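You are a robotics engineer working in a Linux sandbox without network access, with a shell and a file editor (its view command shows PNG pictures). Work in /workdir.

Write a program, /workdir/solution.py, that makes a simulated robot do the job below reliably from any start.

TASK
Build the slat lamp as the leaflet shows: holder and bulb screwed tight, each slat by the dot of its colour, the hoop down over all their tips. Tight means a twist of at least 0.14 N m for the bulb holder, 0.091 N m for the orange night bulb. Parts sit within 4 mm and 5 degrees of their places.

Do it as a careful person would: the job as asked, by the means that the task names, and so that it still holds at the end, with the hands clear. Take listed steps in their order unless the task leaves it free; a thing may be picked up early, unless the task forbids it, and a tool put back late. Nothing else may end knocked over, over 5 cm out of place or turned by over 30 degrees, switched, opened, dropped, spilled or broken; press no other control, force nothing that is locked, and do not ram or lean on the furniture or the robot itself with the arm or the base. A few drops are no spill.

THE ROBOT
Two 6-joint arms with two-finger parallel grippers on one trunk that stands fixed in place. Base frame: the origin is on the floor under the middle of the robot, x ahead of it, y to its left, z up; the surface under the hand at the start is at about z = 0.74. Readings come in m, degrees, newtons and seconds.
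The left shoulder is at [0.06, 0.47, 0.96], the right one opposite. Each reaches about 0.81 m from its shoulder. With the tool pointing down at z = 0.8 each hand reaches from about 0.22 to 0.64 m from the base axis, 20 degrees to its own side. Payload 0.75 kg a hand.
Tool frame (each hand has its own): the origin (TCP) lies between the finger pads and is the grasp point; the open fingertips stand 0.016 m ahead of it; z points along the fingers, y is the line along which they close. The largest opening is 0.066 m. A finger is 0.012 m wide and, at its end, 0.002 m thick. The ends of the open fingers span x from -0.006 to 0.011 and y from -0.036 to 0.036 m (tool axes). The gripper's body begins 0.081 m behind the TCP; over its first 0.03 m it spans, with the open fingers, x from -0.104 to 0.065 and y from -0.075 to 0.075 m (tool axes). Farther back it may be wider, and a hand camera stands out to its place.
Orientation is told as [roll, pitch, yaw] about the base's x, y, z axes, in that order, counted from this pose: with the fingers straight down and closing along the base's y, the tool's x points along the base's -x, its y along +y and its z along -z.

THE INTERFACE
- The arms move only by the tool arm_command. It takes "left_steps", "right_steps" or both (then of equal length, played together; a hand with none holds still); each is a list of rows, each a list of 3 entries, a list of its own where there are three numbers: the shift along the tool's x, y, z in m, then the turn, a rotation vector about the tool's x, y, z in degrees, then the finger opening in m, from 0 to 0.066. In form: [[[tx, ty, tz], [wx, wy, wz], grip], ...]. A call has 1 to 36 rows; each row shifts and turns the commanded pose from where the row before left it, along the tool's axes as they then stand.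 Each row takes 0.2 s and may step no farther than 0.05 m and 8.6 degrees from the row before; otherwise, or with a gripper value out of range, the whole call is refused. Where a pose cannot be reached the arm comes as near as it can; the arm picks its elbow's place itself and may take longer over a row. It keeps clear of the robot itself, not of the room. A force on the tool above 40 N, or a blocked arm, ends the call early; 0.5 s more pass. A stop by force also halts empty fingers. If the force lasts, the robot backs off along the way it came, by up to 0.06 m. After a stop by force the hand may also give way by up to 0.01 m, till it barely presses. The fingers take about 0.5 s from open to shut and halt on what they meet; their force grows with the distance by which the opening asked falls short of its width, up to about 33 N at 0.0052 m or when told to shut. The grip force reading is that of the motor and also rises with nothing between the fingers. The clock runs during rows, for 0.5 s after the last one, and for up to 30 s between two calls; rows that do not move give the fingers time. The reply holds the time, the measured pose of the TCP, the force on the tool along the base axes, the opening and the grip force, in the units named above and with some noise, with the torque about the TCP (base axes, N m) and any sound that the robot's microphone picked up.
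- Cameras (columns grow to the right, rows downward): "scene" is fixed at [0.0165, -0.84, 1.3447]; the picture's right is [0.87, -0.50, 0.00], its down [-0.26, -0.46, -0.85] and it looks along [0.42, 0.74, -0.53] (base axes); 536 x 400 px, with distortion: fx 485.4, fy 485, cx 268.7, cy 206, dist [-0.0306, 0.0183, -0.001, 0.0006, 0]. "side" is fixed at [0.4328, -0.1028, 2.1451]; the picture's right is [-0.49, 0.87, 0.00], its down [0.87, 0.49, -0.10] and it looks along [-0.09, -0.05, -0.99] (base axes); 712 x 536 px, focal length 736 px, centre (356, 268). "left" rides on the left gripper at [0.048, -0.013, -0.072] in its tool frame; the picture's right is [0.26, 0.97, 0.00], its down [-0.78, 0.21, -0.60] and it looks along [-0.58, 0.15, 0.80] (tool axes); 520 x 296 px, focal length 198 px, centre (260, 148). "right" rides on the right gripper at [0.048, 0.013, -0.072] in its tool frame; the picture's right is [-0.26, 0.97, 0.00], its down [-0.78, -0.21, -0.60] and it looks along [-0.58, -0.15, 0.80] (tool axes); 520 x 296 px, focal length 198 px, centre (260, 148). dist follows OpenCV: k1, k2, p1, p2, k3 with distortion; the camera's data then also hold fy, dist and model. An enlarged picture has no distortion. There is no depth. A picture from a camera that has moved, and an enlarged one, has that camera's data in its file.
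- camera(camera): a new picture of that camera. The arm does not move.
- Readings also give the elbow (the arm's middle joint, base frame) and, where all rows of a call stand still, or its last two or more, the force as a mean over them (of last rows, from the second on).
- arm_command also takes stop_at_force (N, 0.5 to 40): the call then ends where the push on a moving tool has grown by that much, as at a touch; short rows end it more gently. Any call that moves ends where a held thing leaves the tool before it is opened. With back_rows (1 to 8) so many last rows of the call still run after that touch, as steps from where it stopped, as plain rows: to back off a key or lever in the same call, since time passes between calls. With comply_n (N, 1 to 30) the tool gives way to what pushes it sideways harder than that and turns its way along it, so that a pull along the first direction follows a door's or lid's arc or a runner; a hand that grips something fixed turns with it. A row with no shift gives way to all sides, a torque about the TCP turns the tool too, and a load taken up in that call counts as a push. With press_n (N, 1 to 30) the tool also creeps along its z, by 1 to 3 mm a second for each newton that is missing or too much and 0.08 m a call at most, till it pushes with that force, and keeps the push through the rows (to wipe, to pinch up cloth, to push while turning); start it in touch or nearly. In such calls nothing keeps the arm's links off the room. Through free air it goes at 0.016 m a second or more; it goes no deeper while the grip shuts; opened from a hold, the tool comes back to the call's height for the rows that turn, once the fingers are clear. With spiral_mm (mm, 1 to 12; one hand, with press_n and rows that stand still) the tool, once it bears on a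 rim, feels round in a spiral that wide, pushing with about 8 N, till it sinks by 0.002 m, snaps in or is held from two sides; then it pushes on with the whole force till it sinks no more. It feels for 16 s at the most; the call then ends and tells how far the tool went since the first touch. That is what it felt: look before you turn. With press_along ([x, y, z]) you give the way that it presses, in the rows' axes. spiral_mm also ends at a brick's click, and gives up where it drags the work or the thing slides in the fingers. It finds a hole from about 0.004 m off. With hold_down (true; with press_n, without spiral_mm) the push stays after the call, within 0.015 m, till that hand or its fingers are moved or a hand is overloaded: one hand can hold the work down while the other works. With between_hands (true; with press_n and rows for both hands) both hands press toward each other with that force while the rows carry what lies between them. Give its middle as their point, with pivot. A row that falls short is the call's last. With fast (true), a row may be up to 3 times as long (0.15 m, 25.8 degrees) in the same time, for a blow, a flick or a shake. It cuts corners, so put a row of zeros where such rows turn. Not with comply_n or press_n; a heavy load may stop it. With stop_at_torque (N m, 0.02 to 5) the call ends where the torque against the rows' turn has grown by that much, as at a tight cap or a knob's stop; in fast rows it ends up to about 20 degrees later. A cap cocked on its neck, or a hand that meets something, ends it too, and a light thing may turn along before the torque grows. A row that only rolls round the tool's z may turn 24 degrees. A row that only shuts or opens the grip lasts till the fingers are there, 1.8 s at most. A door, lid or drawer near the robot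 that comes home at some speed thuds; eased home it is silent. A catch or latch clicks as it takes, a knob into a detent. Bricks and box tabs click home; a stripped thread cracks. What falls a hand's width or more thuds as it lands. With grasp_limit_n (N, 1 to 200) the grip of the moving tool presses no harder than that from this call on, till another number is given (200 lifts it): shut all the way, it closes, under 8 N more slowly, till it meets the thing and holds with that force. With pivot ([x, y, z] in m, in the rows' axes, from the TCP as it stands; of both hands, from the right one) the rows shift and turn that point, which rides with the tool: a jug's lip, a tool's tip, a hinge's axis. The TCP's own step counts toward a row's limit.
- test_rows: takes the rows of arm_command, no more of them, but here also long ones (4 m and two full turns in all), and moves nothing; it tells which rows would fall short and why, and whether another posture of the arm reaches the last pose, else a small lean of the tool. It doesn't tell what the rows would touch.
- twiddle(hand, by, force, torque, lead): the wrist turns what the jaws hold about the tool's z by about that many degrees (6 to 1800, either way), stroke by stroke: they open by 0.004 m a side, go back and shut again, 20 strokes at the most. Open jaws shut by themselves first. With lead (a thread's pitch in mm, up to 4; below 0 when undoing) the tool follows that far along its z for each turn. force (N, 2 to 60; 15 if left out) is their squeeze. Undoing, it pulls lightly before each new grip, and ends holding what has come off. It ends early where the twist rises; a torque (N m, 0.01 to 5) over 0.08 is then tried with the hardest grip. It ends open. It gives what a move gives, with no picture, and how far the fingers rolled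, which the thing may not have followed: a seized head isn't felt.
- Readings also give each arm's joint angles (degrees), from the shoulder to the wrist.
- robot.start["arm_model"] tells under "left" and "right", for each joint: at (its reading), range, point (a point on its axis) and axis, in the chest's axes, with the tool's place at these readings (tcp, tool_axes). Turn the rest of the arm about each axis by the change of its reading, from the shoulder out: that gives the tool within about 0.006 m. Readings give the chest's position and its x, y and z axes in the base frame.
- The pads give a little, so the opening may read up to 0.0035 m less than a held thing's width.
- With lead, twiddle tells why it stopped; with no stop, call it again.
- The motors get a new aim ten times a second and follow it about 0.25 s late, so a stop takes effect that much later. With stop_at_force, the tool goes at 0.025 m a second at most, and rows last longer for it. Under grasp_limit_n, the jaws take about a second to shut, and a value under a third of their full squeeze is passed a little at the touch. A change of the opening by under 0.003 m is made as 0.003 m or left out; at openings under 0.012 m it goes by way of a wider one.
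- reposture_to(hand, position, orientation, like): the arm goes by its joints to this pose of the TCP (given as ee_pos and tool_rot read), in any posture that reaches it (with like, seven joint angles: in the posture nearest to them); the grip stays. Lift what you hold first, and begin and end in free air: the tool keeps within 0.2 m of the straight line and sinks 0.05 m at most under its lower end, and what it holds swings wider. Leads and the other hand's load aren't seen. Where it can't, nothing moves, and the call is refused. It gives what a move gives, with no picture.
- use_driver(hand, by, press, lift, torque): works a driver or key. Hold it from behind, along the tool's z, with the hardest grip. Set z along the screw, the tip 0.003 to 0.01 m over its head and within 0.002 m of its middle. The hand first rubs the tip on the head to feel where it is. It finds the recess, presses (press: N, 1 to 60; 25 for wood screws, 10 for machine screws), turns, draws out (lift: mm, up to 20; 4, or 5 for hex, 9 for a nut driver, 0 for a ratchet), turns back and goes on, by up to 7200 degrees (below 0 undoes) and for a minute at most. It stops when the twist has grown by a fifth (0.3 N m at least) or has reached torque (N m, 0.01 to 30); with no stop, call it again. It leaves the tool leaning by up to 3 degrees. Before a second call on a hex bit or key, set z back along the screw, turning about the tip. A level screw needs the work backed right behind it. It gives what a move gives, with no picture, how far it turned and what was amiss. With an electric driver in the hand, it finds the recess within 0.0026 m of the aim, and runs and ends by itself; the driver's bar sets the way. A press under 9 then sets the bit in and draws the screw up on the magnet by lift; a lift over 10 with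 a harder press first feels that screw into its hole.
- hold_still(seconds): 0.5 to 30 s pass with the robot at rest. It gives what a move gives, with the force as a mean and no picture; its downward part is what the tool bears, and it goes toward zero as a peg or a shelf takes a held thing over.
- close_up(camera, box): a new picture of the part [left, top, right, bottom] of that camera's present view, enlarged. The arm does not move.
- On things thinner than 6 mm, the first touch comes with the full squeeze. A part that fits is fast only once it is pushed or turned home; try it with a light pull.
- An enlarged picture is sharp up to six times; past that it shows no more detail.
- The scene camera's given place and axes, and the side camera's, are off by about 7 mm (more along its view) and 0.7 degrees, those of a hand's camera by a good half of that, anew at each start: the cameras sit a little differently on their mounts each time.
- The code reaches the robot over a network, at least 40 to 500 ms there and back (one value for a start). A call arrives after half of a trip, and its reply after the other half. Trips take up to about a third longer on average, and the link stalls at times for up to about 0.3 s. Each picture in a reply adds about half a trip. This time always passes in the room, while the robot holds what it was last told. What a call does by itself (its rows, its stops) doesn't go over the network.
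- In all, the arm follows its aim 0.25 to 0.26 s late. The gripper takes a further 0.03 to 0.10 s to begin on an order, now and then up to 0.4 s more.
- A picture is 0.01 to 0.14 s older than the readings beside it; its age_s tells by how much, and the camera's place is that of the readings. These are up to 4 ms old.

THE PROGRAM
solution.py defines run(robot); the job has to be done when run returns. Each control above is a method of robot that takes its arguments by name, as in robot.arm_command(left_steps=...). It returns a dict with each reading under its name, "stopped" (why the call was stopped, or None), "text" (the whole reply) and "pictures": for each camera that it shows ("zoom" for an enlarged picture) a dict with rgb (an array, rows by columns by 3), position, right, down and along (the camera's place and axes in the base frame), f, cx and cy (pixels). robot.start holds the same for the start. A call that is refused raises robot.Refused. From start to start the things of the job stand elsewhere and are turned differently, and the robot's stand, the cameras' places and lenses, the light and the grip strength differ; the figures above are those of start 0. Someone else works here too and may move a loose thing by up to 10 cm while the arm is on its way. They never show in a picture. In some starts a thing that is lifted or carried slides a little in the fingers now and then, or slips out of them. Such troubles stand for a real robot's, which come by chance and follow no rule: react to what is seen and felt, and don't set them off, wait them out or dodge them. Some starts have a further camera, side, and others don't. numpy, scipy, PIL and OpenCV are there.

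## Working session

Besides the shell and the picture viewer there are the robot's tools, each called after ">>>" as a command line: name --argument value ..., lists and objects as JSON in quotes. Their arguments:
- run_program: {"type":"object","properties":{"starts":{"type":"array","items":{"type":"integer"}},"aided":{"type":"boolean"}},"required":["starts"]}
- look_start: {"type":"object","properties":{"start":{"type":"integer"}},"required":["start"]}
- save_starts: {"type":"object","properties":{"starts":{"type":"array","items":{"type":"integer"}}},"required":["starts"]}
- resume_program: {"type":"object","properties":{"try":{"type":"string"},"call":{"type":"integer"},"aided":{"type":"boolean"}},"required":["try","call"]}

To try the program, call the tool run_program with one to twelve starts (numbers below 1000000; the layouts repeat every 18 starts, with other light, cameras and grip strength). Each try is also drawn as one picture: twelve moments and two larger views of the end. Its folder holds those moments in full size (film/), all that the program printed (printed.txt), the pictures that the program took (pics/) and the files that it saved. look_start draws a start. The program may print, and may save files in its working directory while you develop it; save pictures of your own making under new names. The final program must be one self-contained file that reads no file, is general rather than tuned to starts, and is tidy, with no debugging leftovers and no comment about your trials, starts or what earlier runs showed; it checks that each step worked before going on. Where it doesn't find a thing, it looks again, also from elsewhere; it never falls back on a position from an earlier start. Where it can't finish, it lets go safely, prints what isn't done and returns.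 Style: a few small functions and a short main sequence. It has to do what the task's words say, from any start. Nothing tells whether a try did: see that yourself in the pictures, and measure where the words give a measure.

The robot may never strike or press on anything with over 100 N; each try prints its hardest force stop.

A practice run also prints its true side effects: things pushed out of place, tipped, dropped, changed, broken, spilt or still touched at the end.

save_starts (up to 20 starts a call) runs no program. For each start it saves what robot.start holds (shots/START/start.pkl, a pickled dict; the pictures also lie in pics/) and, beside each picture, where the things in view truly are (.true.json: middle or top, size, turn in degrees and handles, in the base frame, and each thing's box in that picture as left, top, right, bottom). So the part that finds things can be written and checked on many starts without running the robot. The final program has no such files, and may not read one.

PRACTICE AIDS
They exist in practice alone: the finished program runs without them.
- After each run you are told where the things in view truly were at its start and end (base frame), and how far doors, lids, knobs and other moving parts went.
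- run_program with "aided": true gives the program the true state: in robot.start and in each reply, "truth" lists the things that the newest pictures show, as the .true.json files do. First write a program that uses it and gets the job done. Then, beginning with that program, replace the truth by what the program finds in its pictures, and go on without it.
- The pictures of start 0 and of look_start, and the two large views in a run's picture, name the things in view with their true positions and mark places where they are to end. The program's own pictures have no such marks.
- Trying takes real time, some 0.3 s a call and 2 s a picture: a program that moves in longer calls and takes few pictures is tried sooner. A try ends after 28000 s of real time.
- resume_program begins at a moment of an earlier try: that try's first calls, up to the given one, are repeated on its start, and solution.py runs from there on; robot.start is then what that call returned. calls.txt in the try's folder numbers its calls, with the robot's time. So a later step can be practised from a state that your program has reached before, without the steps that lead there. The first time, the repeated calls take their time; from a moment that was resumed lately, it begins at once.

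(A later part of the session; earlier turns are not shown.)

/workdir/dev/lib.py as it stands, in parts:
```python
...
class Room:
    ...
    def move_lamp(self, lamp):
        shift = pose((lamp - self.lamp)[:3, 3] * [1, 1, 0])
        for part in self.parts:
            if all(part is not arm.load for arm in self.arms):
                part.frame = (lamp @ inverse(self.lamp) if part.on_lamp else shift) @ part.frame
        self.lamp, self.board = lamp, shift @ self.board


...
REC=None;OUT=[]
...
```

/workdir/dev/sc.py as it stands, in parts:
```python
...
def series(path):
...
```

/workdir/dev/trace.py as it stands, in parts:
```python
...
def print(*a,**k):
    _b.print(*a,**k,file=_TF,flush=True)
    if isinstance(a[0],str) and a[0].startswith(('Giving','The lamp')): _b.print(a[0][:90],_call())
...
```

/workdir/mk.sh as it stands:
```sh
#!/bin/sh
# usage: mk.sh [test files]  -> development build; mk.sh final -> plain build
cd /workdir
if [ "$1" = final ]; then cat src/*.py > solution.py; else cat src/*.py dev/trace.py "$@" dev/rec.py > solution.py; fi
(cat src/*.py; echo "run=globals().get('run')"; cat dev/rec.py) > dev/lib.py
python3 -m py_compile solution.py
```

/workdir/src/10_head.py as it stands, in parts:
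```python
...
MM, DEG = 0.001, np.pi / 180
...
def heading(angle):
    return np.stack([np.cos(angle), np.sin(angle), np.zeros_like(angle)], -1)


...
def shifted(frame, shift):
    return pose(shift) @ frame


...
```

```bash
cd /workdir && cat src/20_arm.py; ls runs/046_start1006; tail -30 runs/046_start1006/printed.txt
```

```text
# ---------------------------------------------------------------- the arms

def friction(q):
    """How far each joint trails its command; shoulder and elbow trail more the more they have to bear."""
    lever = np.linalg.norm(links(np.eye(4), q)[1][:2])
    return FRICTION + np.array([0, 1.55 * lever, 0.19 * np.sin(q[2]), 0, 0, 0]) * DEG


class Arm:
    """One arm with its hand camera. Its poses are true ones: the readings corrected by calibration."""

    # How large the errors may be: joint offsets, shift and turn of the shoulder, shift and turn of the camera.
    ERROR_SIZE = np.r_[np.array([1, 0.6, 0.5, 2.5, 2.5, 4]) * DEG,
                       sizes(8, 8, 8, 0.6, 0.6, 0.6), sizes(4, 4, 4, 0.4, 0.4, 0.4)]

    def __init__(self, robot, side):
        start, picture = robot.start, robot.start["pictures"][side]
        self.robot, self.side, self.reply, self.other = robot, side, start, None
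        self.command = self.read_pose(start)
        self.read_shoulder = pose(np.add(start["chest position"], start["arm_model"][side]["point"][1]))
        self.read_mount = inverse(self.command) @ camera_frame(picture)
        self.lens, self.size, self.gain = View(picture, None), np.array(picture["rgb"].shape[1::-1]), 1
        self.errors, self.sightings = np.zeros(18), []  # the calibration, and the pictures that it rests on
        self.joints = self.goal = joint_angles(self.read_shoulder, self.command)  # as they are, and as they are to be
        self.slack, self.sag = np.zeros(6), np.zeros(6)  # what friction and weight take off the command
        self.load, self.hold = None, None  # the thing in the fingers, and its frame in the tool's
        self.trail = [self.joints]  # where the last swings ended
        self.opening, self.parked, self.random = WIDE, False, np.random.default_rng(0)

    def read(self, name):
        return np.array(self.reply[f"{self.side}_{name}"], float)

    def read_pose(self, reply):
        axes = Rotation.from_euler("xyz", reply[f"{self.side}_tool_rot"], degrees=True).as_matrix()
        return pose(reply[f"{self.side}_ee_pos"], axes @ downward(0.0))

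    def note(self, read_pose, at_rest):
        """Takes up a new reading of the tool. An arm at rest creeps toward its command, which uses up its slack."""
        before, self.joints = self.joints, joint_angles(self.read_shoulder, read_pose)
        if at_rest:
            self.goal, self.slack = self.goal + self.joints - before, self.slack - self.joints + before
        if self.load is not None:
            self.load.frame = self.tool() @ self.hold

    @property
    def shoulder(self):
        return nudged(self.read_shoulder, self.errors[6:12])

    @property
    def mount(self):
        return nudged(self.read_mount, self.errors[12:])

    def tool(self, q=None):
        return links(self.shoulder, (self.joints if q is None else q) + self.errors[:6])[2]

    def solve(self, tool):
        return joint_angles(self.shoulder, tool) - self.errors[:6]

    def reaches(self, tool, reach=REACH):
        q = self.solve(tool)
        span = np.linalg.norm(tool[..., :3, 3] - HAND * tool[..., :3, 2] - self.shoulder[:3, 3], axis=-1)
        return (span < reach) & np.all((q > JOINT_LOW) & (q < JOINT_HIGH), -1)

    def balls(self):
        """Balls that fill the hand and what it holds, in the tool's frame."""
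        if self.load is None:
            return hand_balls(self.opening)
        return np.r_[hand_balls(self.read("width")), place_balls(self.hold, self.load.balls)]

    def body(self):
        """Boxes round upper arm, forearm, hand and fingers."""
        elbow, wrist, tool = links(self.shoulder, self.joints + self.errors[:6])
        return [beam(self.shoulder[:3, 3], elbow, 0.09), beam(elbow, wrist, 0.08),
                Thing("hand", tool @ pose([-0.022, 0, -0.24]), (0.19, 0.165, 0.176)),
                Thing("fingers", tool @ pose([0, 0, -0.064]), (0.06, self.opening + 0.054, 0.08))]

    def send(self, commands, **options):
        """Plays commanded tool frames, one a row."""
        for first in range(0, len(commands), 36):
            frames = np.array([self.command, *commands[first:first + 36]])
            rows = [[step[:3, 3].tolist(), (rotvec(step[:3, :3]) / DEG).tolist(), float(self.opening)]
                    for step in inverse(frames[:-1]) @ frames[1:]]
            try:
                self.reply = self.robot.arm_command(**{f"{self.side}_steps": rows}, **options)
            except self.robot.Refused as refusal:
                self.goal = self.joints
                self.sag = self.joints + self.slack - joint_angles(self.read_shoulder, self.command)
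                raise Trouble(f"the {self.side} arm refuses to move: {refusal}") from refusal
            self.command = frames[-1]
            for arm in (self, self.other):
                arm.note(arm.read_pose(self.reply), at_rest=arm is not self)
            mishap = self.reply["stopped"] or "out of reach" in self.reply["text"] and "fell short"
            if mishap:
                self.command, self.goal = self.read_pose(self.reply), self.joints
            if self.load is not None and self.read("width") < MM:
                self.load, self.goal, mishap = None, self.joints, "lost what it held"
            if mishap:
                raise Trouble(f"the {self.side} arm {mishap}")

    def follow(self, path, rest=1):
        """Runs through joint angles, one set a row, leading each joint by what friction and sag hold back."""
        commands, self.parked = [], False
        for q in list(path) + [path[-1]] * rest:
            change = q - self.goal
            self.slack = np.where(abs(change) > 0.01 * DEG, np.sign(change) * friction(q), self.slack)
            commands.append(links(self.read_shoulder, q + self.slack - self.sag)[2])
            self.goal = q
        self.send(commands)

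    def settle(self):
        """Learns the sag from where the joints have come to rest in free air."""
        self.sag, self.goal = self.sag + self.joints - self.goal, self.joints

    def swing(self, end):
        """Moves to a set of joint angles, easing in and out."""
        tools = self.tool(np.linspace(self.goal, end, 9))
        steps = inverse(tools[:-1]) @ tools[1:]
        rows = 8 * max(np.linalg.norm(steps[:, :3, 3], axis=1).max() / 0.022,
                       np.linalg.norm(rotvec(steps[:, :3, :3]), axis=1).max() / (4.8 * DEG))
        ease = (1 - np.cos(np.linspace(0, np.pi, int(rows) + 4)[1:])) / 2
        self.follow(self.goal + ease[:, None] * (end - self.goal))
        self.trail = self.trail[-12:] + [end]
        self.settle()

    def slide(self, target, step=5 * MM):
        """Moves the tool in a straight line."""
        start = self.tool(self.goal)
        shift, spin = target[:3, 3] - start[:3, 3], rotvec(target[:3, :3] @ start[:3, :3].T)
        rows = int(max(np.linalg.norm(shift) / step, np.linalg.norm(spin) / (3 * DEG))) + 1
        part = np.linspace(0, 1, rows + 1)[1:, None]
        self.follow(self.solve(pose(start[:3, 3] + part * shift, turn(part * spin) @ start[:3, :3])))

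    def rise(self, height=LIFT, away=Z):
        tools = shifted(self.tool(), np.linspace(0, height, 8)[:, None] * away)
        self.slide(tools[np.flatnonzero(self.reaches(tools)).max(initial=0)])
        self.settle()

    def steer(self, target, hold=np.eye(4)):
        """A fine step of the tool, or of a frame that it holds, toward a target. Tells how far off it is then.

        The arm follows small turns only in jumps, so the step is a pure shift: the best of many that are tried
        on a model of the joints' friction.
        """
        self.settle()
        play, commanded = friction(self.goal), joint_angles(self.read_shoulder, self.command)
        shift = (target - self.tool(self.goal) @ hold)[:3, 3]
        for spread in (4 * MM, 1.5 * MM, 0.4 * MM):
            shifts = shift + self.random.normal(0, spread, (1500, 3))
            changes = joint_angles(self.read_shoulder, shifted(self.command, shifts)) - commanded
            taken_up = np.clip(self.slack + 0.9 * changes, -play, play) - self.slack
            misses = (self.tool(self.goal + changes - taken_up) @ hold - target)[:, :3, 3]
            best = np.linalg.norm(np.c_[misses / MM * [3, 3, 1], taken_up / (0.3 * DEG)], axis=1).argmin()
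            shift = shifts[best]
        self.goal, self.slack = self.goal + changes[best] - taken_up[best], self.slack + taken_up[best]
        self.send(shifted(self.command, np.outer((0.5, 1, 1), shift)), comply_n=30)
        return (self.tool() @ hold - target)[:3, 3]

    def grip(self, opening, **options):
        self.opening = opening
        self.send([self.command] * 3, **options)
        return self.read("width")

    def look(self, points=None):
        """A new picture, enlarged round the given points if there are any."""
        if points is None:
            reply = self.robot.camera(camera=self.side)
        else:
            pixels = np.clip(self.lens.pixels(points, self.tool() @ self.mount), 0, self.size)
            low, high = pixels.min(0), pixels.max(0)
            size = self.size * np.clip(((high - low) / self.size).max(), 1 / 6, 1)
            corner = np.clip((low + high - size) / 2, 0, self.size - size)
            reply = self.robot.close_up(camera=self.side, box=np.r_[corner, corner + size].round().astype(int).tolist())
        picture, = reply["pictures"].values()
        self.note(camera_frame(picture) @ inverse(self.read_mount), at_rest=True)
        brightened = {**picture, "rgb": cv2.convertScaleAbs(picture["rgb"], alpha=self.gain)}
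        return View(brightened, self.tool() @ self.mount, self.joints)

    def calibrate(self, lamp, loose):
        """Fits the arm's errors to all that it has seen of the lamp's dots; if loose, the lamp's frame too."""
        def misfit(scaled):
            self.errors = scaled[:18] * self.ERROR_SIZE
            dots = dots_of(nudged(lamp, scaled[18:] * freedom))
            cameras = self.tool(np.array([view.joints for view, _, _ in self.sightings])) @ self.mount
            off = [(view.pixels(dots[numbers], camera) - pixels).ravel() / view.focal * 1000
                   for camera, (view, numbers, pixels) in zip(cameras, self.sightings)]
            return np.concatenate(off + [scaled])

        freedom = sizes(100, 100, 0, 0, 0, 10) * loose
        best = np.r_[self.errors / self.ERROR_SIZE, np.zeros(6)]
        for loss in ("linear", "soft_l1"):
            best = least_squares(misfit, best, loss=loss).x
        misfit(best)
        for view, _, _ in self.sightings:
            view.frame = self.tool(view.joints) @ self.mount
        return nudged(lamp, best[18:] * freedom)


calls.txt
ck_find_base.pkl
ck_find_parts.pkl
ck_screw_inbulb.pkl
ck_screw_inholder.pkl
ck_withdraw.pkl
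film
film.png
log.pkl
out.pkl
pics
printed.txt
solution.py
trace.txt
The lamp is built. 379
```

```bash
cd /workdir/dev && python3 - <<'E'
from sc import *
import glob
for d in sorted(glob.glob('../runs/046_*')):
    rows=series(d);strokes=[];cur=None
    for r in rows:
        if r[1]=='g': cur=[r];strokes.append(cur)
        elif r[1] in 'wc' and cur: cur.append(r)
        else: cur=None
    strokes=[s for s in strokes if len(s)>1 and s[1][1]=='w']
    print(d[-12:])
    for s in strokes[-3:]:
        print('   w%.1f g%.0f'%(s[0][5]*1e3,s[0][6]),' '.join(f'{r[1]}{r[3][2]:.2f}({r[2][5]:.1f})' for r in s[-6:]), 'n',len(s), 'q6 %.0f'%s[-1][8])
E
```

```text
46_start1006
   w24.1 g12 w0.08(0.1) w0.10(0.6) w-0.02(-0.0) w0.01(0.1) w0.01(0.2) w0.08(0.1) n 23 q6 134
   w23.4 g14 w0.02(0.1) w-0.01(-0.2) w0.05(0.0) w0.03(0.0) w0.06(-0.0) w0.15(0.3) n 23 q6 134
   w24.1 g17 g-0.10(-0.5) w0.22(1.2) c0.22(1.1) n 3 q6 -120
46_start1007
   w24.1 g13 w0.02(0.2) w0.02(0.2) w-0.01(0.3) w0.03(0.4) w0.03(0.6) w-0.03(0.2) n 23 q6 135
   w23.6 g12 w-0.01(0.2) w0.02(0.1) w-0.02(0.0) w-0.01(0.2) w0.07(0.4) w0.07(0.4) n 23 q6 134
   w24.1 g19 g-0.04(0.2) w0.20(1.3) c0.16(1.2) n 3 q6 -120
46_start1009
   w24.3 g12 w0.08(1.1) w0.06(0.6) w0.07(1.1) w0.02(1.0) w0.00(0.7) w0.01(0.5) n 23 q6 134
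   w23.7 g11 w0.00(0.8) w0.01(0.8) w0.03(0.6) w0.01(0.7) w0.06(0.7) w0.11(1.2) n 23 q6 133
   w24.1 g19 g-0.01(0.5) w0.18(1.3) w0.28(1.5) c0.32(1.4) n 4 q6 -107
046_start290
   w24.1 g12 w0.04(0.5) w0.02(0.1) w0.00(0.6) w0.00(0.1) w0.09(0.8) w0.02(0.3) n 23 q6 135
   w23.5 g13 w0.04(0.2) w0.04(0.5) w0.03(0.2) w0.03(0.3) w0.07(0.2) w0.09(0.9) n 23 q6 134
   w24.1 g17 g-0.06(0.0) w0.12(0.8) w0.19(1.4) w0.22(0.8) c0.23(0.8) n 5 q6 -96
046_start296
   w23.9 g14 w0.07(0.4) w0.03(0.2) w0.05(0.2) w0.06(0.1) w0.11(0.5) w0.12(0.3) n 23 q6 134
   w23.6 g13 w0.03(0.3) w-0.03(0.4) w0.01(0.2) w0.00(0.4) w0.12(0.3) w0.09(0.8) n 23 q6 133
   w23.9 g18 g0.01(-0.5) w0.22(0.7) c0.19(0.7) n 3 q6 -119
046_start301
   w23.7 g12 w0.03(0.2) w0.12(0.2) w0.00(0.1) w0.10(0.4) w0.04(0.3) w0.02(-0.1) n 23 q6 136
   w24.1 g12 w0.04(0.6) w0.02(0.4) w0.06(0.5) w0.05(0.8) w0.07(0.7) w0.10(0.6) n 23 q6 133
   w24.1 g21 g-0.05(0.1) w0.18(0.9) w0.19(0.8) w0.23(1.2) c0.22(1.1) n 5 q6 -96
046_start306
   w24.4 g13 w0.03(0.4) w0.02(0.7) w0.02(0.4) w0.02(0.4) w0.06(0.6) w0.06(0.7) n 23 q6 134
   w23.5 g12 w0.00(-0.0) w0.06(0.4) w0.03(0.2) w0.07(0.4) w0.09(0.3) w0.19(0.6) n 23 q6 134
   w24.1 g18 g0.07(-0.3) w0.16(0.5) w0.23(0.8) c0.22(0.8) n 4 q6 -107
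046_start311
   w24.2 g12 w0.05(0.4) w0.09(0.4) w0.06(0.2) w-0.03(-0.3) w0.03(0.3) w0.07(0.2) n 23 q6 134
   w24.4 g12 w0.05(-0.0) w0.02(0.3) w0.01(0.1) w0.01(-0.1) w0.06(0.1) w0.10(0.5) n 23 q6 133
   w23.3 g18 g-0.02(0.1) w0.16(0.8) w0.33(1.4) c0.33(1.3) n 4 q6 -107
046_start331
   w24.2 g13 w0.02(0.2) w0.02(0.2) w0.04(0.3) w0.07(0.6) w0.03(0.2) w0.04(0.1) n 23 q6 132
   w23.9 g14 w0.05(0.4) w0.06(0.5) w0.07(0.2) w0.04(0.3) w0.12(0.6) w0.16(0.8) n 23 q6 133
   w23.9 g16 g0.01(0.1) w0.18(0.8) w0.27(1.3) c0.23(1.3) n 4 q6 -108
046_start333
   w23.6 g13 w0.01(0.1) w-0.04(0.1) w0.04(0.3) w0.07(0.3) w-0.04(-0.1) w0.07(0.5) n 23 q6 134
   w23.8 g13 w-0.01(0.0) w0.02(0.3) w0.02(0.3) w-0.01(0.4) w0.03(0.4) w0.10(0.7) n 23 q6 134
   w24.1 g19 g-0.08(0.1) w0.06(0.4) w0.19(0.8) w0.30(1.1) c0.22(1.0) n 5 q6 -96
```

```bash
cd /workdir && cat dev/t_dr.py dev/t.py dev/t_sc.py dev/trace.py dev/rec.py; cat src/60_look.py
```

```text
_DROP={};_N=[0]
_travel=travel
def travel(room,arm,tool):
    if arm.load is not None and _N[0] in _DROP:
        f=_DROP.pop(_N[0])
        park(room,arm.other)
        C=np.r_[[arm.goal],find_route(arm,arm.solve(tool),room.obstacles(arm),arm.balls(),False)]
        P=arm.tool(C)[:,:3,3];L=np.r_[0,np.cumsum(np.linalg.norm(np.diff(P,axis=0),axis=1))];s=np.interp(f*L[-1],L,np.arange(len(L)));k=int(s)
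        for c in C[1:k+1]: arm.swing(c)
        arm.swing(C[k]+(s-k)*(C[k+1]-C[k]))
        print(f' DROP@{_call()} at',_f((arm.load.frame[:3,3]-room.lamp[:3,3])/MM,0),end='')
        arm.load=None;arm.grip(arm.read('width')+14*MM);raise Trouble('dropped')
    _travel(room,arm,tool)
_p2=persist
def persist(room,step,*a):
    if _N[0]==0:
        rnd=np.random.default_rng(int(abs(REC.start['left_ee_pos'][0])*1e4));k=rnd.integers(4)
        for n in [5+k,9+k,13+k,rnd.choice([4,4,17,17,3])]: _DROP[int(n)]=rnd.uniform(.05,.98)
    _N[0]+=1
    try: _p2(room,step,*a)
    except DeadEnd as e:
        print('\nLOST',e)
        if step is not put_in_slat or any(x.load for x in room.arms): raise
        room.chosen[a[0]].on_lamp=True
_pm=next_move
def next_move(room,thing,home):
    try: return _pm(room,thing,home)
    except Trouble as e:
        save(f'ck_unreach{_N[0]}',room);raise DeadEnd(str(e))
_sp=search_patch;_SP={}
def search_patch(room,thing,*a):
    _SP[_N[0]]=_SP.get(_N[0],0)+1
    if _N[0]>2 and _SP[_N[0]]>9: raise DeadEnd('not found')
    return _sp(room,thing,*a)
import resource as _res
_wd=withdraw
def withdraw(room):
    _wd(room);print('\nmaxrss',_res.getrusage(0).ru_maxrss//1024,'cpu',round(_t.process_time()))
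_p3=persist
def persist(room,step,*a):
    if step in (put_in_slat,put_on_hoop): return
    _p3(room,step,*a)
import time as _t, builtins as _b
_TF=open('trace.txt','w')
def print(*a,**k):
    _b.print(*a,**k,file=_TF,flush=True)
    if isinstance(a[0],str) and a[0].startswith(('Giving','The lamp')): _b.print(a[0][:90],_call())
VERB=1
def _call(): return REC.base+len(REC.log)
def _wrap(name,post):
    f=globals()[name]
    def g(*a,**k):
        t=_t.process_time()
        try: r=f(*a,**k)
        except Trouble as e: print(f'  !{name}@{_call()}: {e}');raise
        post(r,_t.process_time()-t,*a,**k);return r
    globals()[name]=g
def _f(v,d=1): return '['+' '.join(f'{x:.{d}f}' for x in np.ravel(v))+']'
_fit=fit_part
def fit_part(views,thing,pivot,freedom,starts):
    f0=thing.frame;r=_fit(views,thing,pivot,freedom,starts);d=inverse(f0)@thing.frame
    if starts not in (2,6) or r>CLEAR: OUT.append(('fit',thing.name,[_pack(v) for v in views],f0,thing.frame,r,pivot,freedom,_call(),thing.colour))
    if VERB>0 and starts>3 and starts!=6: print(f' #{len(OUT)-1} c{r:.2f}',_f(np.r_[d[:3,3]/MM,rotvec(d[:3,:3])/DEG]),end='')
    return r
def _pack(v):
    if not hasattr(v,'packed'): v.packed=cv2.imencode('.png',v.rgb)[1]
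    return dict(png=v.packed,focal=v.focal,centre=v.centre,frame=v.frame,floor=v.floor,hiding=v.hiding.astype(np.float32))
_wrap('plan_move',lambda r,t,*a,**k: t>3 and print(f' plan {t:.0f}s',end=''))
_wrap('find_route',lambda r,t,*a,**k: t>3 and print(f' route {t:.0f}s',end=''))
_take=take
def take(room,thing,move):
    T=move.source@move.grasp.tool
    print(f'\n@{_call()} take {thing.name} {thing.colour or ""} {_f((thing.middle-room.lamp[:3,3])/MM,0)} {move.arm.side[0]} cost {move.cost:.0f} lean {np.degrees(np.arcsin(-move.grasp.tool[2,0])):.0f} w{move.grasp.width/MM:.0f} ->{_f(move.target[:3,3]/MM,0) if move.target is not None else f'spare {_f(move.grasp.tool[:3,3]/MM,0)} {np.degrees(np.arccos(-move.grasp.tool[2,2])):.0f}'}',end='')
    _take(room,thing,move);print(f' w{move.arm.read("width")/MM:.1f}',end='')
_ml=Room.move_lamp
def _move_lamp(s,l):
    d=inverse(s.lamp)@l;print(' lamp',_f(np.r_[d[:3,3]/MM,rotvec(d[:3,:3])/DEG]),end='');_ml(s,l)
Room.move_lamp=_move_lamp
_S=[];_snd=Arm.send
def _send(s,*a,**k):
    try: _snd(s,*a,**k)
    finally:
        if _S and s.load: _R.append(rotvec((inverse(_S[0])@s.tool()@s.hold)[:3,:3])/DEG)
        if _S and _S[0] is not None: _S.append(((s.tool()@(s.hold if s.load else np.eye(4))-_S[0])[:3,3])/MM)
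Arm.send=_send
_lower=lower
def lower(arm,target,entry):
    _S[:]=[target];del _R[:];r=_lower(arm,target,entry);print(f'\n    low {r/MM:.1f}',''.join(m if isinstance(m,str) else _f(m) for m in _S[1:]),'rot',_f(_R[min(2,len(_R)-1)]),_f(_R[-1]),end='');del _S[:];return r
_R=[]
_desc=descend
def descend(arm,tool,*h):
    _S[:]=[tool];r=_desc(arm,tool,*h);print('\n    desc',r,''.join(_f(m) for m in _S[1:]),end='');del _S[:];return r
_meas=measure_load
def measure_load(room,arm,watched):
    print(f'\n    watch' if watched else '\n    own',end='');return _meas(room,arm,watched)
_fs=fallen_slat
def fallen_slat(room,thing,views,spot,half):
    t=_t.process_time();n=len(OUT);r=_fs(room,thing,views,spot,half);del OUT[n:]
    OUT.append(('fallen',thing.colour,[_pack(v) for v in views],spot,half,r,_call(),[(p.name,p.frame,p.size,p.colour) for p in room.things() if p is not thing]))
    print(f' fallen#{len(OUT)-1} {len(r)} {_t.process_time()-t:.0f}s',end='');return r
_exa=examine
def examine(room,thing,**k):
    print(f' exam@{_call()}',end='');return _exa(room,thing,**k)
_screw=screw
def screw(room,thing,*a):
    n=len(REC.log)
    try: _screw(room,thing,*a)
    finally:
        t=[d['right_wrist_torque'][2] for _,k,d in REC.log[n:] if len(k.get('right_steps',[]))==3 and abs(k['right_steps'][0][1][2])>5]
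        print(f'\n screw {len(t)*12} deg, med {np.median(t):.2f}',_f(t[-8:],2),end='')

_fl=fit_lamp
def fit_lamp(view,lamp,numbers,pixels,*a):
    r=_fl(view,lamp,numbers,pixels,*a)
    if a: print(f' dots{len(numbers)}/{np.abs(view.pixels(dots_of(r)[numbers])-pixels).max()/view.focal*200:.1f}',end='')
    return r
_te=tip_evidence
def tip_evidence(v,f):
    r=_te(v,f);print(f' tip{r:.2f}',end='');return r
_pers=persist
def persist(room,step,*a):
    _pers(room,step,*a);save('ck_'+step.__name__+''.join(map(str,a)),room)
    if step.__name__=='find_parts': print('\n',_f(room.lamp[:3,3]/MM),''.join(c[0] for c in room.dot_colours),''.join(p.colour[0] for p in room.parts),_call())
_fa=find_again
def find_again(room,thing):
    _fa(room,thing);print(' again',_f((thing.middle-room.lamp[:3,3])/MM),_f(thing.frame[2,:3],2),end='')
_sd=set_down
def set_down(room,arm):
    print(f'\n@{_call()} set_down',end='');_sd(room,arm)
_se=hole_evidence
def hole_evidence(v,f,*a):
    r=_se(v,f,*a);print(f' ev{_f(r,2)}',end='');return r
_loc=locate
def locate(room,thing):
    print(f'\n@{_call()} locate {thing.name}',end='');_loc(room,thing);print(' ->',_f((thing.middle-room.board[:3,3])/MM,0),_f(thing.frame[:3,2],2),end='')
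_wn=wind
def wind(arm,readings,twist):
    w=arm.read('width');p=arm.tool()[:3,3];n=len(readings);r=_wn(arm,readings,twist)
    if r: print(f' [{r} {len(readings)*12} g{arm.read("gripper_force"):.0f} dw{(arm.read("width")-w)/MM:.1f} dp{np.linalg.norm(arm.tool()[:3,3]-p)/MM:.1f}',_f(readings[max(n,len(readings)-4):],2),']',end='')
    return r
_spa=search_patch
def search_patch(room,thing,spots,slant):
    print(' patch',_f((spots.mean(0)-room.board[:3,3])[:2]/MM,0),end='');return _spa(room,thing,spots,slant)
import pickle as _pk, time as _tm, traceback as _tb
np.set_printoptions(precision=2,suppress=True,linewidth=190)
class Rec:
    def __init__(s,r): s._r=r; s.start=r.start; s.Refused=r.Refused; s.log=[]; s.base=0
    def __reduce__(s): return (int,())
    def __getattr__(s,n):
        f=getattr(s._r,n)
        def g(**k):
            try: o=f(**k)
            except s.Refused as e: s.log.append((n,k,str(e))); raise
            d=dict(o)
            if d.get('pictures'):
                d['pictures']={c:{**p,'rgb':cv2.imencode('.png',np.ascontiguousarray(p['rgb']))[1]} for c,p in o['pictures'].items()}
            s.log.append((n,k,d))
            if o.get('stopped'): print('   [stopped at call',s.base+len(s.log),n,o['stopped'],']')
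            return o
        return g
def _flat(o,memo):
    if o is REC: return ('__robot__',)
    if hasattr(o,'_fields'): return ('__nt__',type(o).__name__,_flat(list(o),memo))
    if type(o).__module__==Rec.__module__ and not isinstance(o,type):
        if id(o) not in memo:
            memo[id(o)]=None; memo[id(o)]=(type(o).__name__,_flat(o.__dict__,memo))
        return ('__obj__',id(o))
    if isinstance(o,dict): return {k:_flat(v,memo) for k,v in o.items()}
    if isinstance(o,(list,tuple)): return type(o)(_flat(v,memo) for v in o)
    return o
def save(name,o):
    memo={};f=_flat(o,memo);_pk.dump((REC.base+len(REC.log),f,memo),open(name+'.pkl','wb'))
def checkpoint(name,o):
    save('ck_'+name,o);print('checkpoint',name,'call',REC.base+len(REC.log))
def restore(path):
    n,f,memo=_pk.load(open(path,'rb'));objs={k:globals()[v[0]].__new__(globals()[v[0]]) for k,v in memo.items()}
    def un(o):
        if isinstance(o,tuple) and len(o) and isinstance(o[0],str):
            if o[0]=='__robot__': return REC
            if o[0]=='__nt__': return globals()[o[1]](*un(o[2]))
            if o[0]=='__obj__': return objs[o[1]]
        if isinstance(o,dict): return {k:un(v) for k,v in o.items()}
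        if isinstance(o,(list,tuple)): return type(o)(un(v) for v in o)
        return o
    for k,v in memo.items(): objs[k].__dict__=un(v[1])
    if REC is not None: REC.base=n
    return un(f)
REC=None;OUT=[]
_run=run
def run(robot):
    r=Rec(robot); globals()['REC']=r
    try: _run(r)
    except Exception as e:
        tb=_tb.extract_tb(e.__traceback__);m='\nCRASH '+repr(e)+str([f'{t.name}:{t.lineno}' for t in tb[-4:]]);print(m);__import__('builtins').print(m)
    finally:
        _pk.dump((r.start,r.log),open('log.pkl','wb'));save('out',OUT)
# ---------------------------------------------------------------- the room: getting about and looking

class Room:
    """The arms, and all that is known of where things are."""

    def __init__(self, robot):
        self.arms = right, left = Arm(robot, "right"), Arm(robot, "left")
        right.other, left.other = left, right
        self.lamp = self.board = None  # the lamp's base stands in stops on a board, and both can shift
        self.dot_colours = None
        self.parts, self.chosen = [], {}  # chosen: the slat for each slot

    def part(self, name):
        return next(part for part in self.parts if part.name == name)

    def things(self):
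        if self.board is None:
            return [Thing("all that stands about", pose([0.6, 0, TABLE_Z]), (2, 3, 0.18))]
        return fixtures(self.board) + self.parts

    def obstacles(self, arm):
        return [thing for thing in self.things() if thing is not arm.load] + arm.other.body()

    def hiding(self, subject, arms=None):
        """Balls that fill what may hide a thing: the other parts, the woodwork and the hands."""
        things = [thing for thing in self.things()
                  if thing is not subject and thing.size.max() < 0.3 and thing.name != "plate"]
        hands = [place_balls(arm.tool(), hand_balls(arm.read("width"))) for arm in arms or self.arms]
        return np.concatenate(hands + [place_balls(thing.frame, thing.balls) for thing in things])

    def ground(self, points):
        """The height of what a thing would lie on at these points."""
        floors = [thing for thing in fixtures(self.board) if thing.name in ("table", "mat", "rack", "disc")]
        return np.max([floor.corners[:, 2].max() * (floor.distances(points * (X + Y) + floor.middle * Z) < 0)
                       for floor in floors], axis=0)

    def gap(self, thing, frame):
        """How far a thing at this frame would be from all else but the table and the mat."""
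        balls = place_balls(frame, thing.balls)
        return min((other.distances(balls[:, :3]) - balls[:, 3]).min() for other in self.things()
                   if other is not thing and other.name not in ("table", "mat"))

    def move_lamp(self, lamp):
        shift = pose((lamp - self.lamp)[:3, 3] * [1, 1, 0])
        for part in self.parts:
            if all(part is not arm.load for arm in self.arms):
                part.frame = (lamp @ inverse(self.lamp) if part.on_lamp else shift) @ part.frame
        self.lamp, self.board = lamp, shift @ self.board


def go(room, arm, tool, needed=False):
    """Brings a hand to a frame by a free way, halting once shortly before it to learn the sag there."""
    *corners, end = find_route(arm, arm.solve(tool), room.obstacles(arm), arm.balls(), needed)
    for corner in corners:
        arm.swing(corner)
    distance = np.linalg.norm((arm.tool() - tool)[:3, 3]) + 0.1 * abs(end - arm.goal).max()
    if distance > 90 * MM and gaps(arm, end[None], room.obstacles(arm), arm.balls()) < 25 * MM:
        arm.swing(end + (arm.goal - end) * 55 * MM / distance)
    arm.swing(end)


def park(room, arm):
    if not arm.parked:
        go(room, arm, pose([0.3, arm.read_shoulder[1, 3], 1.05], downward(0.0)), needed=True)
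        arm.parked = True


def travel(room, arm, tool):
    """Brings a hand to a frame, with the other one out of the way unless it holds something."""
    if arm.other.load is None:
        park(room, arm.other)
    go(room, arm, tool)


def vantages(arm, point, distances):
    """Tool frames within reach that aim the hand's camera at a point, and the directions from it to the camera."""
    bearing, tilt, spin, distance = np.array(list(itertools.product(
        range(0, 360, 20), range(5, 80, 12), range(0, 360, 30), distances))).T
    gaze = about(2, bearing * DEG) @ about(1, np.pi - tilt * DEG) @ about(2, spin * DEG)
    axes = gaze @ about(1, 22 * DEG)
    tools = pose(point - distance[:, None] * gaze[:, :, 2] - axes @ arm.mount[:3, 3], axes)
    possible = arm.reaches(tools, REACH - 8 * MM)
    return tools[possible], -gaze[possible, :, 2], distance[possible]


def sees(arm, tool, points, hiding):
    """Which of the points the hand's camera would see with the tool at a frame."""
    camera = tool @ arm.mount
    balls = np.r_[hiding, place_balls(tool, hand_balls(arm.read("width")))]
    return arm.lens.shows(arm.lens.pixels(points, camera), 5) & in_sight(camera[:3, 3], points, balls)


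def find_vantage(room, arms, points, subject, wish, barred):
    """The arm and tool frame that see the points best; wish gives the cost of each direction to look from."""
    best = (np.inf, None, None)
    for arm in arms:
        tools, directions, distances = vantages(arm, points.mean(0), (0.18, 0.24, 0.31, 0.39))
        q, hiding = arm.solve(tools), room.hiding(subject, [arm.other])
        costs = wish(directions) + 6 * distances + 0.15 * abs(q - arm.goal).sum(1) + 0.5 * arm.parked
        for tool in barred:
            costs += 9 * (np.linalg.norm((tools - tool)[:, :3, 3], axis=1) < 0.1)
        things = room.obstacles(arm) + [CLUTTER]
        order = np.argsort(costs)[:1000]
        for k in order[gaps(arm, q[order], things, arm.balls()) > 18 * MM]:
            if costs[k] < best[0]:
                cost = costs[k] + 8 * np.mean(~sees(arm, tools[k], points, hiding))
                best = min(best, (cost, arm, tools[k]), key=lambda choice: choice[0])
    if best[1] is None:
        raise NoWay("there is no place to look from")
    return best[1:]


def padded(points, margin):
    return (points[:, None] + margin * np.r_[np.eye(3), -np.eye(3)]).reshape(-1, 3)


def look(room, arm, points, subject=None):
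    """An enlarged picture of the points that knows what may hide the subject in it."""
    view = arm.look(points)
    if subject is not None and subject.name == "slat" and subject.upright and subject is not arm.load:
        view.floor = room.ground(subject.frame[:3, 3]) + MM
    balls = room.hiding(subject)
    depth = (balls[:, :3] - view.frame[:3, 3]) @ view.frame[:3, 2]
    radii = view.focal * balls[:, 3] / depth
    view.hiding = balls[(depth > 0) & view.shows(view.pixels(balls[:, :3]), -radii[:, None])]
    return view


def look_from(room, arms, points, subject, wish, margin=20 * MM):
    """A picture of the points from the best place that one of the arms can get to."""
    barred = []
    for _ in range(4):
        arm, tool = find_vantage(room, arms, points, subject, wish, barred)
        try:
            travel(room, arm, tool)
            return look(room, arm, padded(points, margin), subject)
        except NoWay:
            barred.append(tool)
    raise NoWay("there is no way to a place to look from")


def see_lamp(room, arm):
    """The frame of the lamp's base by those of its dots that this hand's camera sees from where it is."""
    rims = padded(dots_of(room.lamp), 3 * MM)
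    shown = sees(arm, arm.tool(), rims, room.hiding(None)).reshape(12, 6).sum(1) > 2
    level = pose(np.r_[room.lamp[:2, 3], DISC_Z], about(2, rotvec(room.lamp[:3, :3])[2]))
    for search, needed in ((5 * MM, 1), (14 * MM, 3)):  # the wider search is for a base that has been pushed
        if shown.sum() >= needed:
            view = arm.look(padded(dots_of(room.lamp)[shown], search + 7 * MM))
            numbers, pixels = find_dots(view, room.lamp, search)
            if len(numbers) >= needed:
                return fit_lamp(view, level, numbers, pixels, sizes(2, 2, 1, 0.3, 0.3, 0.8))
    return room.lamp
```

```bash
cd /workdir && cat src/65_find.py; sed -n 1,60p src/10_head.py
```

```text
# ---------------------------------------------------------------- finding things

def find_lamp(room):
    """Looks down on the table from one spot after another until the ring of slots shows."""
    for x, y in itertools.product((0.36, 0.28, 0.42), (-0.16, 0.16, -0.36, 0.36)):
        arm = room.arms[y > 0]
        travel(room, arm, pose([x, y, 1.03], downward(0.0, 15 * DEG)))
        middle = np.array([x + 0.08, y, DISC_Z])
        view = arm.look(padded(middle[None], 0.26))
        score, pixels = find_slot_ring(view, middle, 0.2)
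        if score > 0.35:
            ray = view.frame[:3, :3] @ np.r_[(pixels.mean(0) - view.centre) / view.focal, 1]
            lamp = pose(view.frame[:3, 3] + ray * (DISC_Z - view.frame[2, 3]) / ray[2])
            if sight_lamp(arm.look(padded(dots_of(lamp), 30 * MM)), lamp, 30 * MM):
                room.lamp = room.board = lamp
                return arm
    raise Trouble("the lamp's base is nowhere to be seen")


def calibrate(room, arm, loose):
    """Fits the arm's errors to the base's dots, seen in postures as unlike as can be and from afar at first."""
    tried = [arm.goal]
    for count, distances, margin in ((4, (0.28, 0.34, 0.42), 50 * MM), (13, (0.16, 0.2, 0.26, 0.33), 22 * MM)):
        room.parts = [Thing("slats", room.lamp @ pose([-0.012, y, 0]), (0.28, 0.03 + margin, 0.08 + margin))
                      for y in (-0.155, 0.155)]
        q = arm.solve(vantages(arm, room.lamp[:3, 3], distances)[0])
        easy_wrist = (abs(q[:, 3:]) < np.array([70, 115, 155]) * DEG).all(1)
        q = q[easy_wrist & (gaps(arm, q, room.things() + [CLUTTER], arm.balls()) > margin - MM)]
        while len(arm.sightings) < count and len(tried) < count + 10:
            unlike = np.linalg.norm((q[:, None] - tried) * [3, 1.5, 1.5, 2, 2, 1], axis=2).min(1)
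            tried.append(q[(unlike - 0.35 * abs(q - arm.goal).sum(1)).argmax()])
            search = 70 * MM if len(arm.sightings) < 2 else 20 * MM
            travel(room, arm, arm.tool(tried[-1]))
            view = arm.look(padded(dots_of(room.lamp), search))
            if dots := sight_lamp(view, room.lamp, search):
                arm.sightings.append((view, *dots))
                room.lamp = room.board = arm.calibrate(room.lamp, loose)
        if len(arm.sightings) < count - 2:
            raise Trouble(f"the {arm.side} hand's camera does not see the lamp's base well enough")
    arm.gain = max(1, 145 / np.median([view.rgb[..., 1] for view, _, _ in arm.sightings]))


def name_colours(samples):
    """Sorts twelve things, each given by some of its pixels, into three of each of the slats' colours."""
    names = SLAT_COLOURS * 3
    seen = np.array([np.median(hue(colours), axis=0) for colours in samples])
    scores = seen @ unit(np.array([HUES[name] for name in names])).T
    return [names[k] for k in linear_sum_assignment(scores, maximize=True)[1]]


def read_dots(room, arm):
    seen = [view.colours(view.pixels(dots_of(room.lamp))[None], view.smooth)[0] for view, _, _ in arm.sightings]
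    room.dot_colours = name_colours(np.swapaxes(seen, 0, 1))


def refit(thing, views, guesses=1):
    """Corrects the frame of a thing at rest by its outline in pictures, and tells whether it is there."""
    if thing.name == "slat" and thing.upright:
        pivot, freedom = thing.frame, sizes(1.5, 1.5, 0.3, 1.5, 0.7, 1)
    else:
        pivot, freedom = pose(thing.middle), sizes(4, 4, 0.5, 0.5, 0.5, 6)
    return fit_part(views, thing, pivot, freedom, guesses) > CLEAR


def find_slats(room):
    """Sees each of the slats in the two racks, and its colour."""
    room.parts = [Thing("slat", room.board @ pose([x, y, MAT_Z - DISC_Z], about(2, np.pi / 2)), SLAT)
                  for x in np.arange(6) * 0.046 - 0.127 for y in (-0.155, 0.155)]
    seen = {}
    for bearing, side in itertools.product((225, 135, 250, 110, 200, 160), (0, 1)):
        if unseen := [slat for slat in room.parts[side::2] if slat not in seen]:
            way = unit(heading(bearing * DEG) + 0.8 * Z)
            points = np.array([place(slat.frame, Z * z) for slat in unseen for z in (0.03, 0.08, 0.13)])
            view = look_from(room, room.arms, points, None, lambda ways: -8 * ways @ way)
            for slat in unseen:
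                view.hiding, view.floor = room.hiding(slat), RACK_Z + MM
                if len(paint(view, "slat", slat.frame)) > 12 and refit(slat, [view], 3):
                    seen[slat] = paint(view, "slat", slat.frame)
    if len(seen) < 12:
        raise Trouble("not all the slats stand in the racks")
    for slat, colour in zip(seen, name_colours(seen.values())):
        slat.colour = colour


def resting(thing, spot, count=24):
    """Frames in which a thing can rest on a spot."""
    if thing.name == "hoop":
        return pose(spot)[None]
    lying = pointing(heading(np.arange(count) * 2 * np.pi / count))
    return pose(spot + Z * thing.size.min() / 2, lying) @ pose(-Z * thing.size / 2)


def suspects(room, thing, view, spot, half):
    """Frames at which a picture seems to show a thing that rests on the table, the clearest first."""
    frames = resting(thing, spot)
    if thing.name == "holder":
        frames = np.r_[frames[:12], [pose(spot - 4 * MM * Z)]]
    found, middles = [], []
    for frame in scan(view, thing, frames, half):
        suspect = Thing(thing.name, frame, thing.size, thing.colour)
        if len(middles) < 8 and sum(np.linalg.norm(suspect.middle - middle) < 25 * MM for middle in middles) < 2:
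            middles.append(suspect.middle)
            way = suspect.middle - view.frame[:3, 3]
            suspect.frame = shifted(frame, way / way[2] * (room.ground(suspect.middle) - suspect.corners[:, 2].min()))
            if len(paint(view, thing.name, suspect.frame)) > 12 and room.gap(thing, suspect.frame) > -12 * MM:
                score = fit_part([view], suspect, pose(suspect.middle), sizes(4, 4, 1, 1, 1, 12), 6)
                found.append((score, suspect.frame))
    return [frame for score, frame in sorted(found, key=lambda fit: -fit[0]) if score > CLEAR]


def coloured_room(room, thing, views, spot, half):
    """The points of the largest piece of free room round a spot that has the thing's colour in all the pictures."""
    grid = level_grid(spot, half, 4 * MM) + np.arange(-3, 36)[:, None, None, None] * 4 * MM * Z
    masks = [cv2.dilate(np.uint8(colour_match(np.float32(view.smooth), thing.colour) > 0.3), np.ones((5, 5)))
             for view in views]
    pixels = [view.pixels(grid.reshape(len(grid), -1, 3)) for view in views]
    hits = np.array([view.shows(at) & (view.colours(at, mask) > 0) for view, at, mask in zip(views, pixels, masks)])
    keep = hits.sum(0) > 1
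    points, hits = grid.reshape(len(grid), -1, 3)[keep], hits[:, keep]
    misses = [~hit & np.concatenate([view.sees(some) for some in np.array_split(points, 100)])
              for view, hit in zip(views, hits)]
    taken = [other.distances(points) < (7 * MM if other.colour == thing.colour or other.name == "leaflet" else -2 * MM)
             for other in room.things() if other is not thing]
    keep[keep] = ~np.any(misses + taken, 0)
    pieces, count = label(keep.reshape(grid.shape[:3]), np.ones((3, 3, 3)))
    return grid[pieces == 1 + np.bincount(pieces.ravel())[1:].argmax()] if count else np.zeros((0, 3))


def fallen_slat(room, thing, views, spot, half):
    """Frames at which pictures from several sides seem to show a slat, however it lies or leans."""
    points = coloured_room(room, thing, views, spot, half)
    if len(points) < 40:
        return []
    along = np.linalg.svd(points - points.mean(0), full_matrices=False)[2][0]
    reach, fits = (points - points.mean(0)) @ along, []
    for end, roll in itertools.product((reach.min(), reach.max()), np.arange(4) * 45 * DEG):
        for way in (along, -along):
            centre = points.mean(0) + (end - np.sign(end) * (SLAT[2] / 2 + 2 * MM)) * along
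            middle = pose(centre, pointing(way) @ about(2, roll))
            suspect = Thing("slat", middle @ pose(-Z * SLAT / 2), SLAT, thing.colour)
            fits.append((fit_part(views, suspect, middle, sizes(3, 3, 5, 3, 3, 15), 2), suspect.frame))
    score, frame = max(fits, key=lambda fit: fit[0])
    return [frame] if score > CLEAR else []


def hole_evidence(view, holder, radius, darkness):
    """For the holder's far and near end: above zero if the picture shows a hole there of at least this radius in mm."""
    evidence, frame = [], holder.frame
    for end, height in ((1, 38), (-1, 0)):
        facing = end * frame[:3, 2] @ unit(view.frame[:3, 3] - place(frame, height * MM * Z))
        inner, outer = (np.median(view.colours(view.pixels(place(frame, lathe((height, r))))[None]))
                        for r in (radius, 12))
        evidence.append(max(facing - 0.2, 0) * (1 - darkness - inner / outer))
    return np.array(evidence)


def tip_evidence(view, slat):
    """Above zero if the slat's round end, where the middle outruns the edges, shows at its frame's far end."""
    evidence, facing = 0, abs(slat.frame[:3, 1] @ unit(view.frame[:3, 3] - slat.middle))
    for end, height in ((1, 122), (-1, 3)):
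        lines = np.array([[(x, 0, height + z) for z in np.arange(-9, 9, 0.3)] for x in (-7.5, 0, 7.5)])
        lines = place(slat.frame, lines * MM)
        lengths = (colour_match(view.colours(view.pixels(lines)), slat.colour) > 0.3).mean(1)
        if view.sees(lines.reshape(-1, 3)).all() and lengths.min() > 0.1:
            evidence += end * facing * (lengths @ [-1, 2, -1] - 0.12)
    return evidence


def examine(room, thing, lenient=True):
    """Looks at a thing closely from two sides, corrects its frame, and tells whether it is there."""
    along = thing.frame[:3, 2] if abs(thing.frame[2, 2]) < 0.7 else Y
    aside = np.cross(along, Z) * (0.3 if thing.name == "holder" else 2)
    views, freedom = [], sizes(3, 3, 4, 4, 4, 5)
    for way in (unit(along + aside) + Z, Z - unit(along + aside)):
        views.append(look_from(room, room.arms, thing.corners, thing, lambda ways: -8 * ways @ unit(way), 18 * MM))
    score, right_way = fit_part(views, thing, pose(thing.middle), freedom, 8), 0
    if score < CLEAR and lenient and thing.name != "slat":  # it may lie otherwise, or a little aside
        for thing.frame in suspects(room, thing, views[0], np.r_[thing.middle[:2], MAT_Z], 50 * MM)[:2]:
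            if fit_part(views, thing, pose(thing.middle), freedom, 4) > CLEAR + 0.04:
                return examine(room, thing, lenient=False)
    if thing.name == "holder":  # it has a hole at each end, and the wide one is its socket
        score += min(0, sum(hole_evidence(view, thing, 2.5, 0.15).sum() for view in views))
        score *= room.gap(thing, thing.frame) > -9 * MM  # or else it is the pale woodwork that shows
        right_way = sum(hole_evidence(view, thing, 6.5, 0.3) @ [1, -1] for view in views)
    elif thing.name == "slat" and not thing.upright:
        right_way = sum(tip_evidence(view, thing) for view in views)
    if score > CLEAR and right_way < 0:
        thing.frame = thing.frame @ pose(Z * thing.size, about(1, np.pi))
    return score > CLEAR


def search_patch(room, thing, spots, slant):
    """Looks for a thing round some spots of the table. Tells whether it is there, and gives the picture from above."""
    middle, margin = spots.mean(0), 90 * MM if thing.name == "slat" else 35 * MM
    thing.frame = resting(thing, middle)[0]
    view = look_from(room, room.arms, spots, thing, lambda ways: -8 * ways @ unit(Z + slant), margin)
    if thing.name == "slat":
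        sides = [look_from(room, room.arms, spots, thing, lambda ways: -8 * ways @ unit(side + Z + slant), margin)
                 for side in (Y, -X, -Y)]
        frames = fallen_slat(room, thing, [view] + sides, middle, PATCH)
    else:
        frames = suspects(room, thing, view, middle, PATCH)[:2]
    for thing.frame in frames:
        if examine(room, thing):
            return True, view
    return False, view


def locate(room, thing):
    """Searches the table for a loose thing, always where it is likeliest to be and each time from another slant."""
    spots = np.array(list(itertools.product(np.arange(0.24, 0.72, 0.02), np.arange(-0.86, 0.7, 0.02), [MAT_Z])))
    tops = padded(np.c_[spots[:, :2], room.ground(spots) + 25 * MM], 20 * MM)
    chances = (0.1 ** 2 + ((spots - thing.middle)[:, :2] ** 2).sum(1)) ** -2
    patches, random = cdist(spots, spots) < 0.12, np.random.default_rng(thing.tries)
    for count in range(50):
        patch = patches[(patches @ chances).argmax()]
        aims = random.choice(spots[patch], 40, p=chances[patch] / chances[patch].sum())
        chances[patch] *= 0.5
        with suppress(NoWay):
            found, view = search_patch(room, thing, aims, 0.4 * min(count, 1) * heading(2.4 * count))
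            if found:
                return
            searched = abs(spots - aims.mean(0)).max(1) < 0.7 * PATCH
            chances[searched & view.sees(tops).reshape(-1, 6).all(1)] *= 0.15
    raise DeadEnd(f"the {thing.colour} {thing.name} is nowhere to be seen")


def find_again(room, thing):
    """Finds a thing that may have moved or fallen."""
    if not examine(room, thing):
        for arm in room.arms:
            park(room, arm)
            arm.grip(WIDE)
        locate(room, thing)
    thing.in_doubt = False


"""Builds the slat lamp: holder, bulb, twelve slats and the hoop, in the leaflet's order.

The arms' readings are some degrees off, so each arm first calibrates itself on the dots of the
lamp's base. After that every part is measured in the hand cameras before it is taken, while it is
held and once it is placed. Lengths are in metres, angles in radians, places in the base frame.
"""
import itertools
from collections import namedtuple
from contextlib import suppress
from functools import cached_property

import cv2
import numpy as np
from scipy.ndimage import gaussian_filter, label
from scipy.optimize import least_squares, linear_sum_assignment
from scipy.sparse.csgraph import dijkstra
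from scipy.spatial.distance import cdist
from scipy.spatial.transform import Rotation
from scipy.special import softmax

MM, DEG = 0.001, np.pi / 180
X, Y, Z = np.eye(3)

# The kit.
TABLE_Z, MAT_Z, RACK_Z, DISC_Z = 0.740, 0.751, 0.766, 0.781
DOT_RING, DOT_RADIUS, SLOT_RING = 57 * MM, 4.3 * MM, 48 * MM
SLOT_ANGLES, SLOT_DEPTH = np.arange(12) * 30 * DEG, 16 * MM
SLOT_ORDER = (0, 1, 11, 2, 3, 4, 8, 9, 10, 5, 6, 7)  # as in the leaflet: far, left, right, near
SLAT, FOOT = np.array([18, 3, 125]) * MM, np.array([[-9, 0, 0], [9, 0, 0]]) * MM
HOOP_HEIGHT = 99 * MM
# Heights over the disc at the thread's start and end, the turn between them, the twist asked and the squeeze for it.
Thread = namedtuple("Thread", "start seat angle twist squeeze")
THREADS = {"holder": Thread(6.5 * MM, 0, 1080 * DEG, 0.14, 20),
           "bulb": Thread(24.6 * MM, 21 * MM, 550 * DEG, 0.091, 14)}
SLAT_COLOURS = ("red", "yellow", "green", "blue")
HUES = {"red": (1, 0.5), "yellow": (0.3, 2.2), "green": (-0.55, 0.85), "blue": (-0.35, -0.2),  # as hue() gives them
        "cream": (0.07, 0.22), "orange": (0.36, 0.9), "brown": (0.35, 0.33)}

# The arms.
UPPER_ARM, FOREARM, HAND, REACH = 0.30594, 0.3, 0.1997, 0.602
JOINT_LOW = np.array([-170, -178, 0, -170, 12, -171]) * DEG
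JOINT_HIGH = np.array([170, -12, 143, 170, 122, 171]) * DEG
FRICTION = np.array([0.13, 0.42, 0.2, 0.07, 0.14, 0.07]) * DEG  # how far each joint trails its command
WIDE, LIFT = 66 * MM, 28 * MM
CLEAR = 0.42  # how clearly a part has to show
PATCH = 0.2  # how far round its middle a picture of the table is searched


class Trouble(Exception):
    """A step that did not work."""


class NoWay(Trouble):
    """A place that an arm cannot get to."""


class DeadEnd(Exception):
    """A step that is not worth another try."""
```

```bash
cd /workdir && cat > dev/t_sl.py <<'E'
THREADS={"holder":THREADS["holder"]._replace(squeeze=8),"bulb":THREADS["bulb"]._replace(squeeze=4)}
_si=screw_in
def screw_in(room,name):
    _si(room,name)
    if name=='holder':
        a=np.random.default_rng(int(abs(REC.start['left_ee_pos'][0])*1e4)).uniform(0,6.28)
        print('\n PUSH',end='');room.move_lamp(shifted(room.lamp,11*MM*heading(a)))
E
./mk.sh dev/t.py dev/t_sl.py dev/t_dr.py
```

```text
(no output)
```

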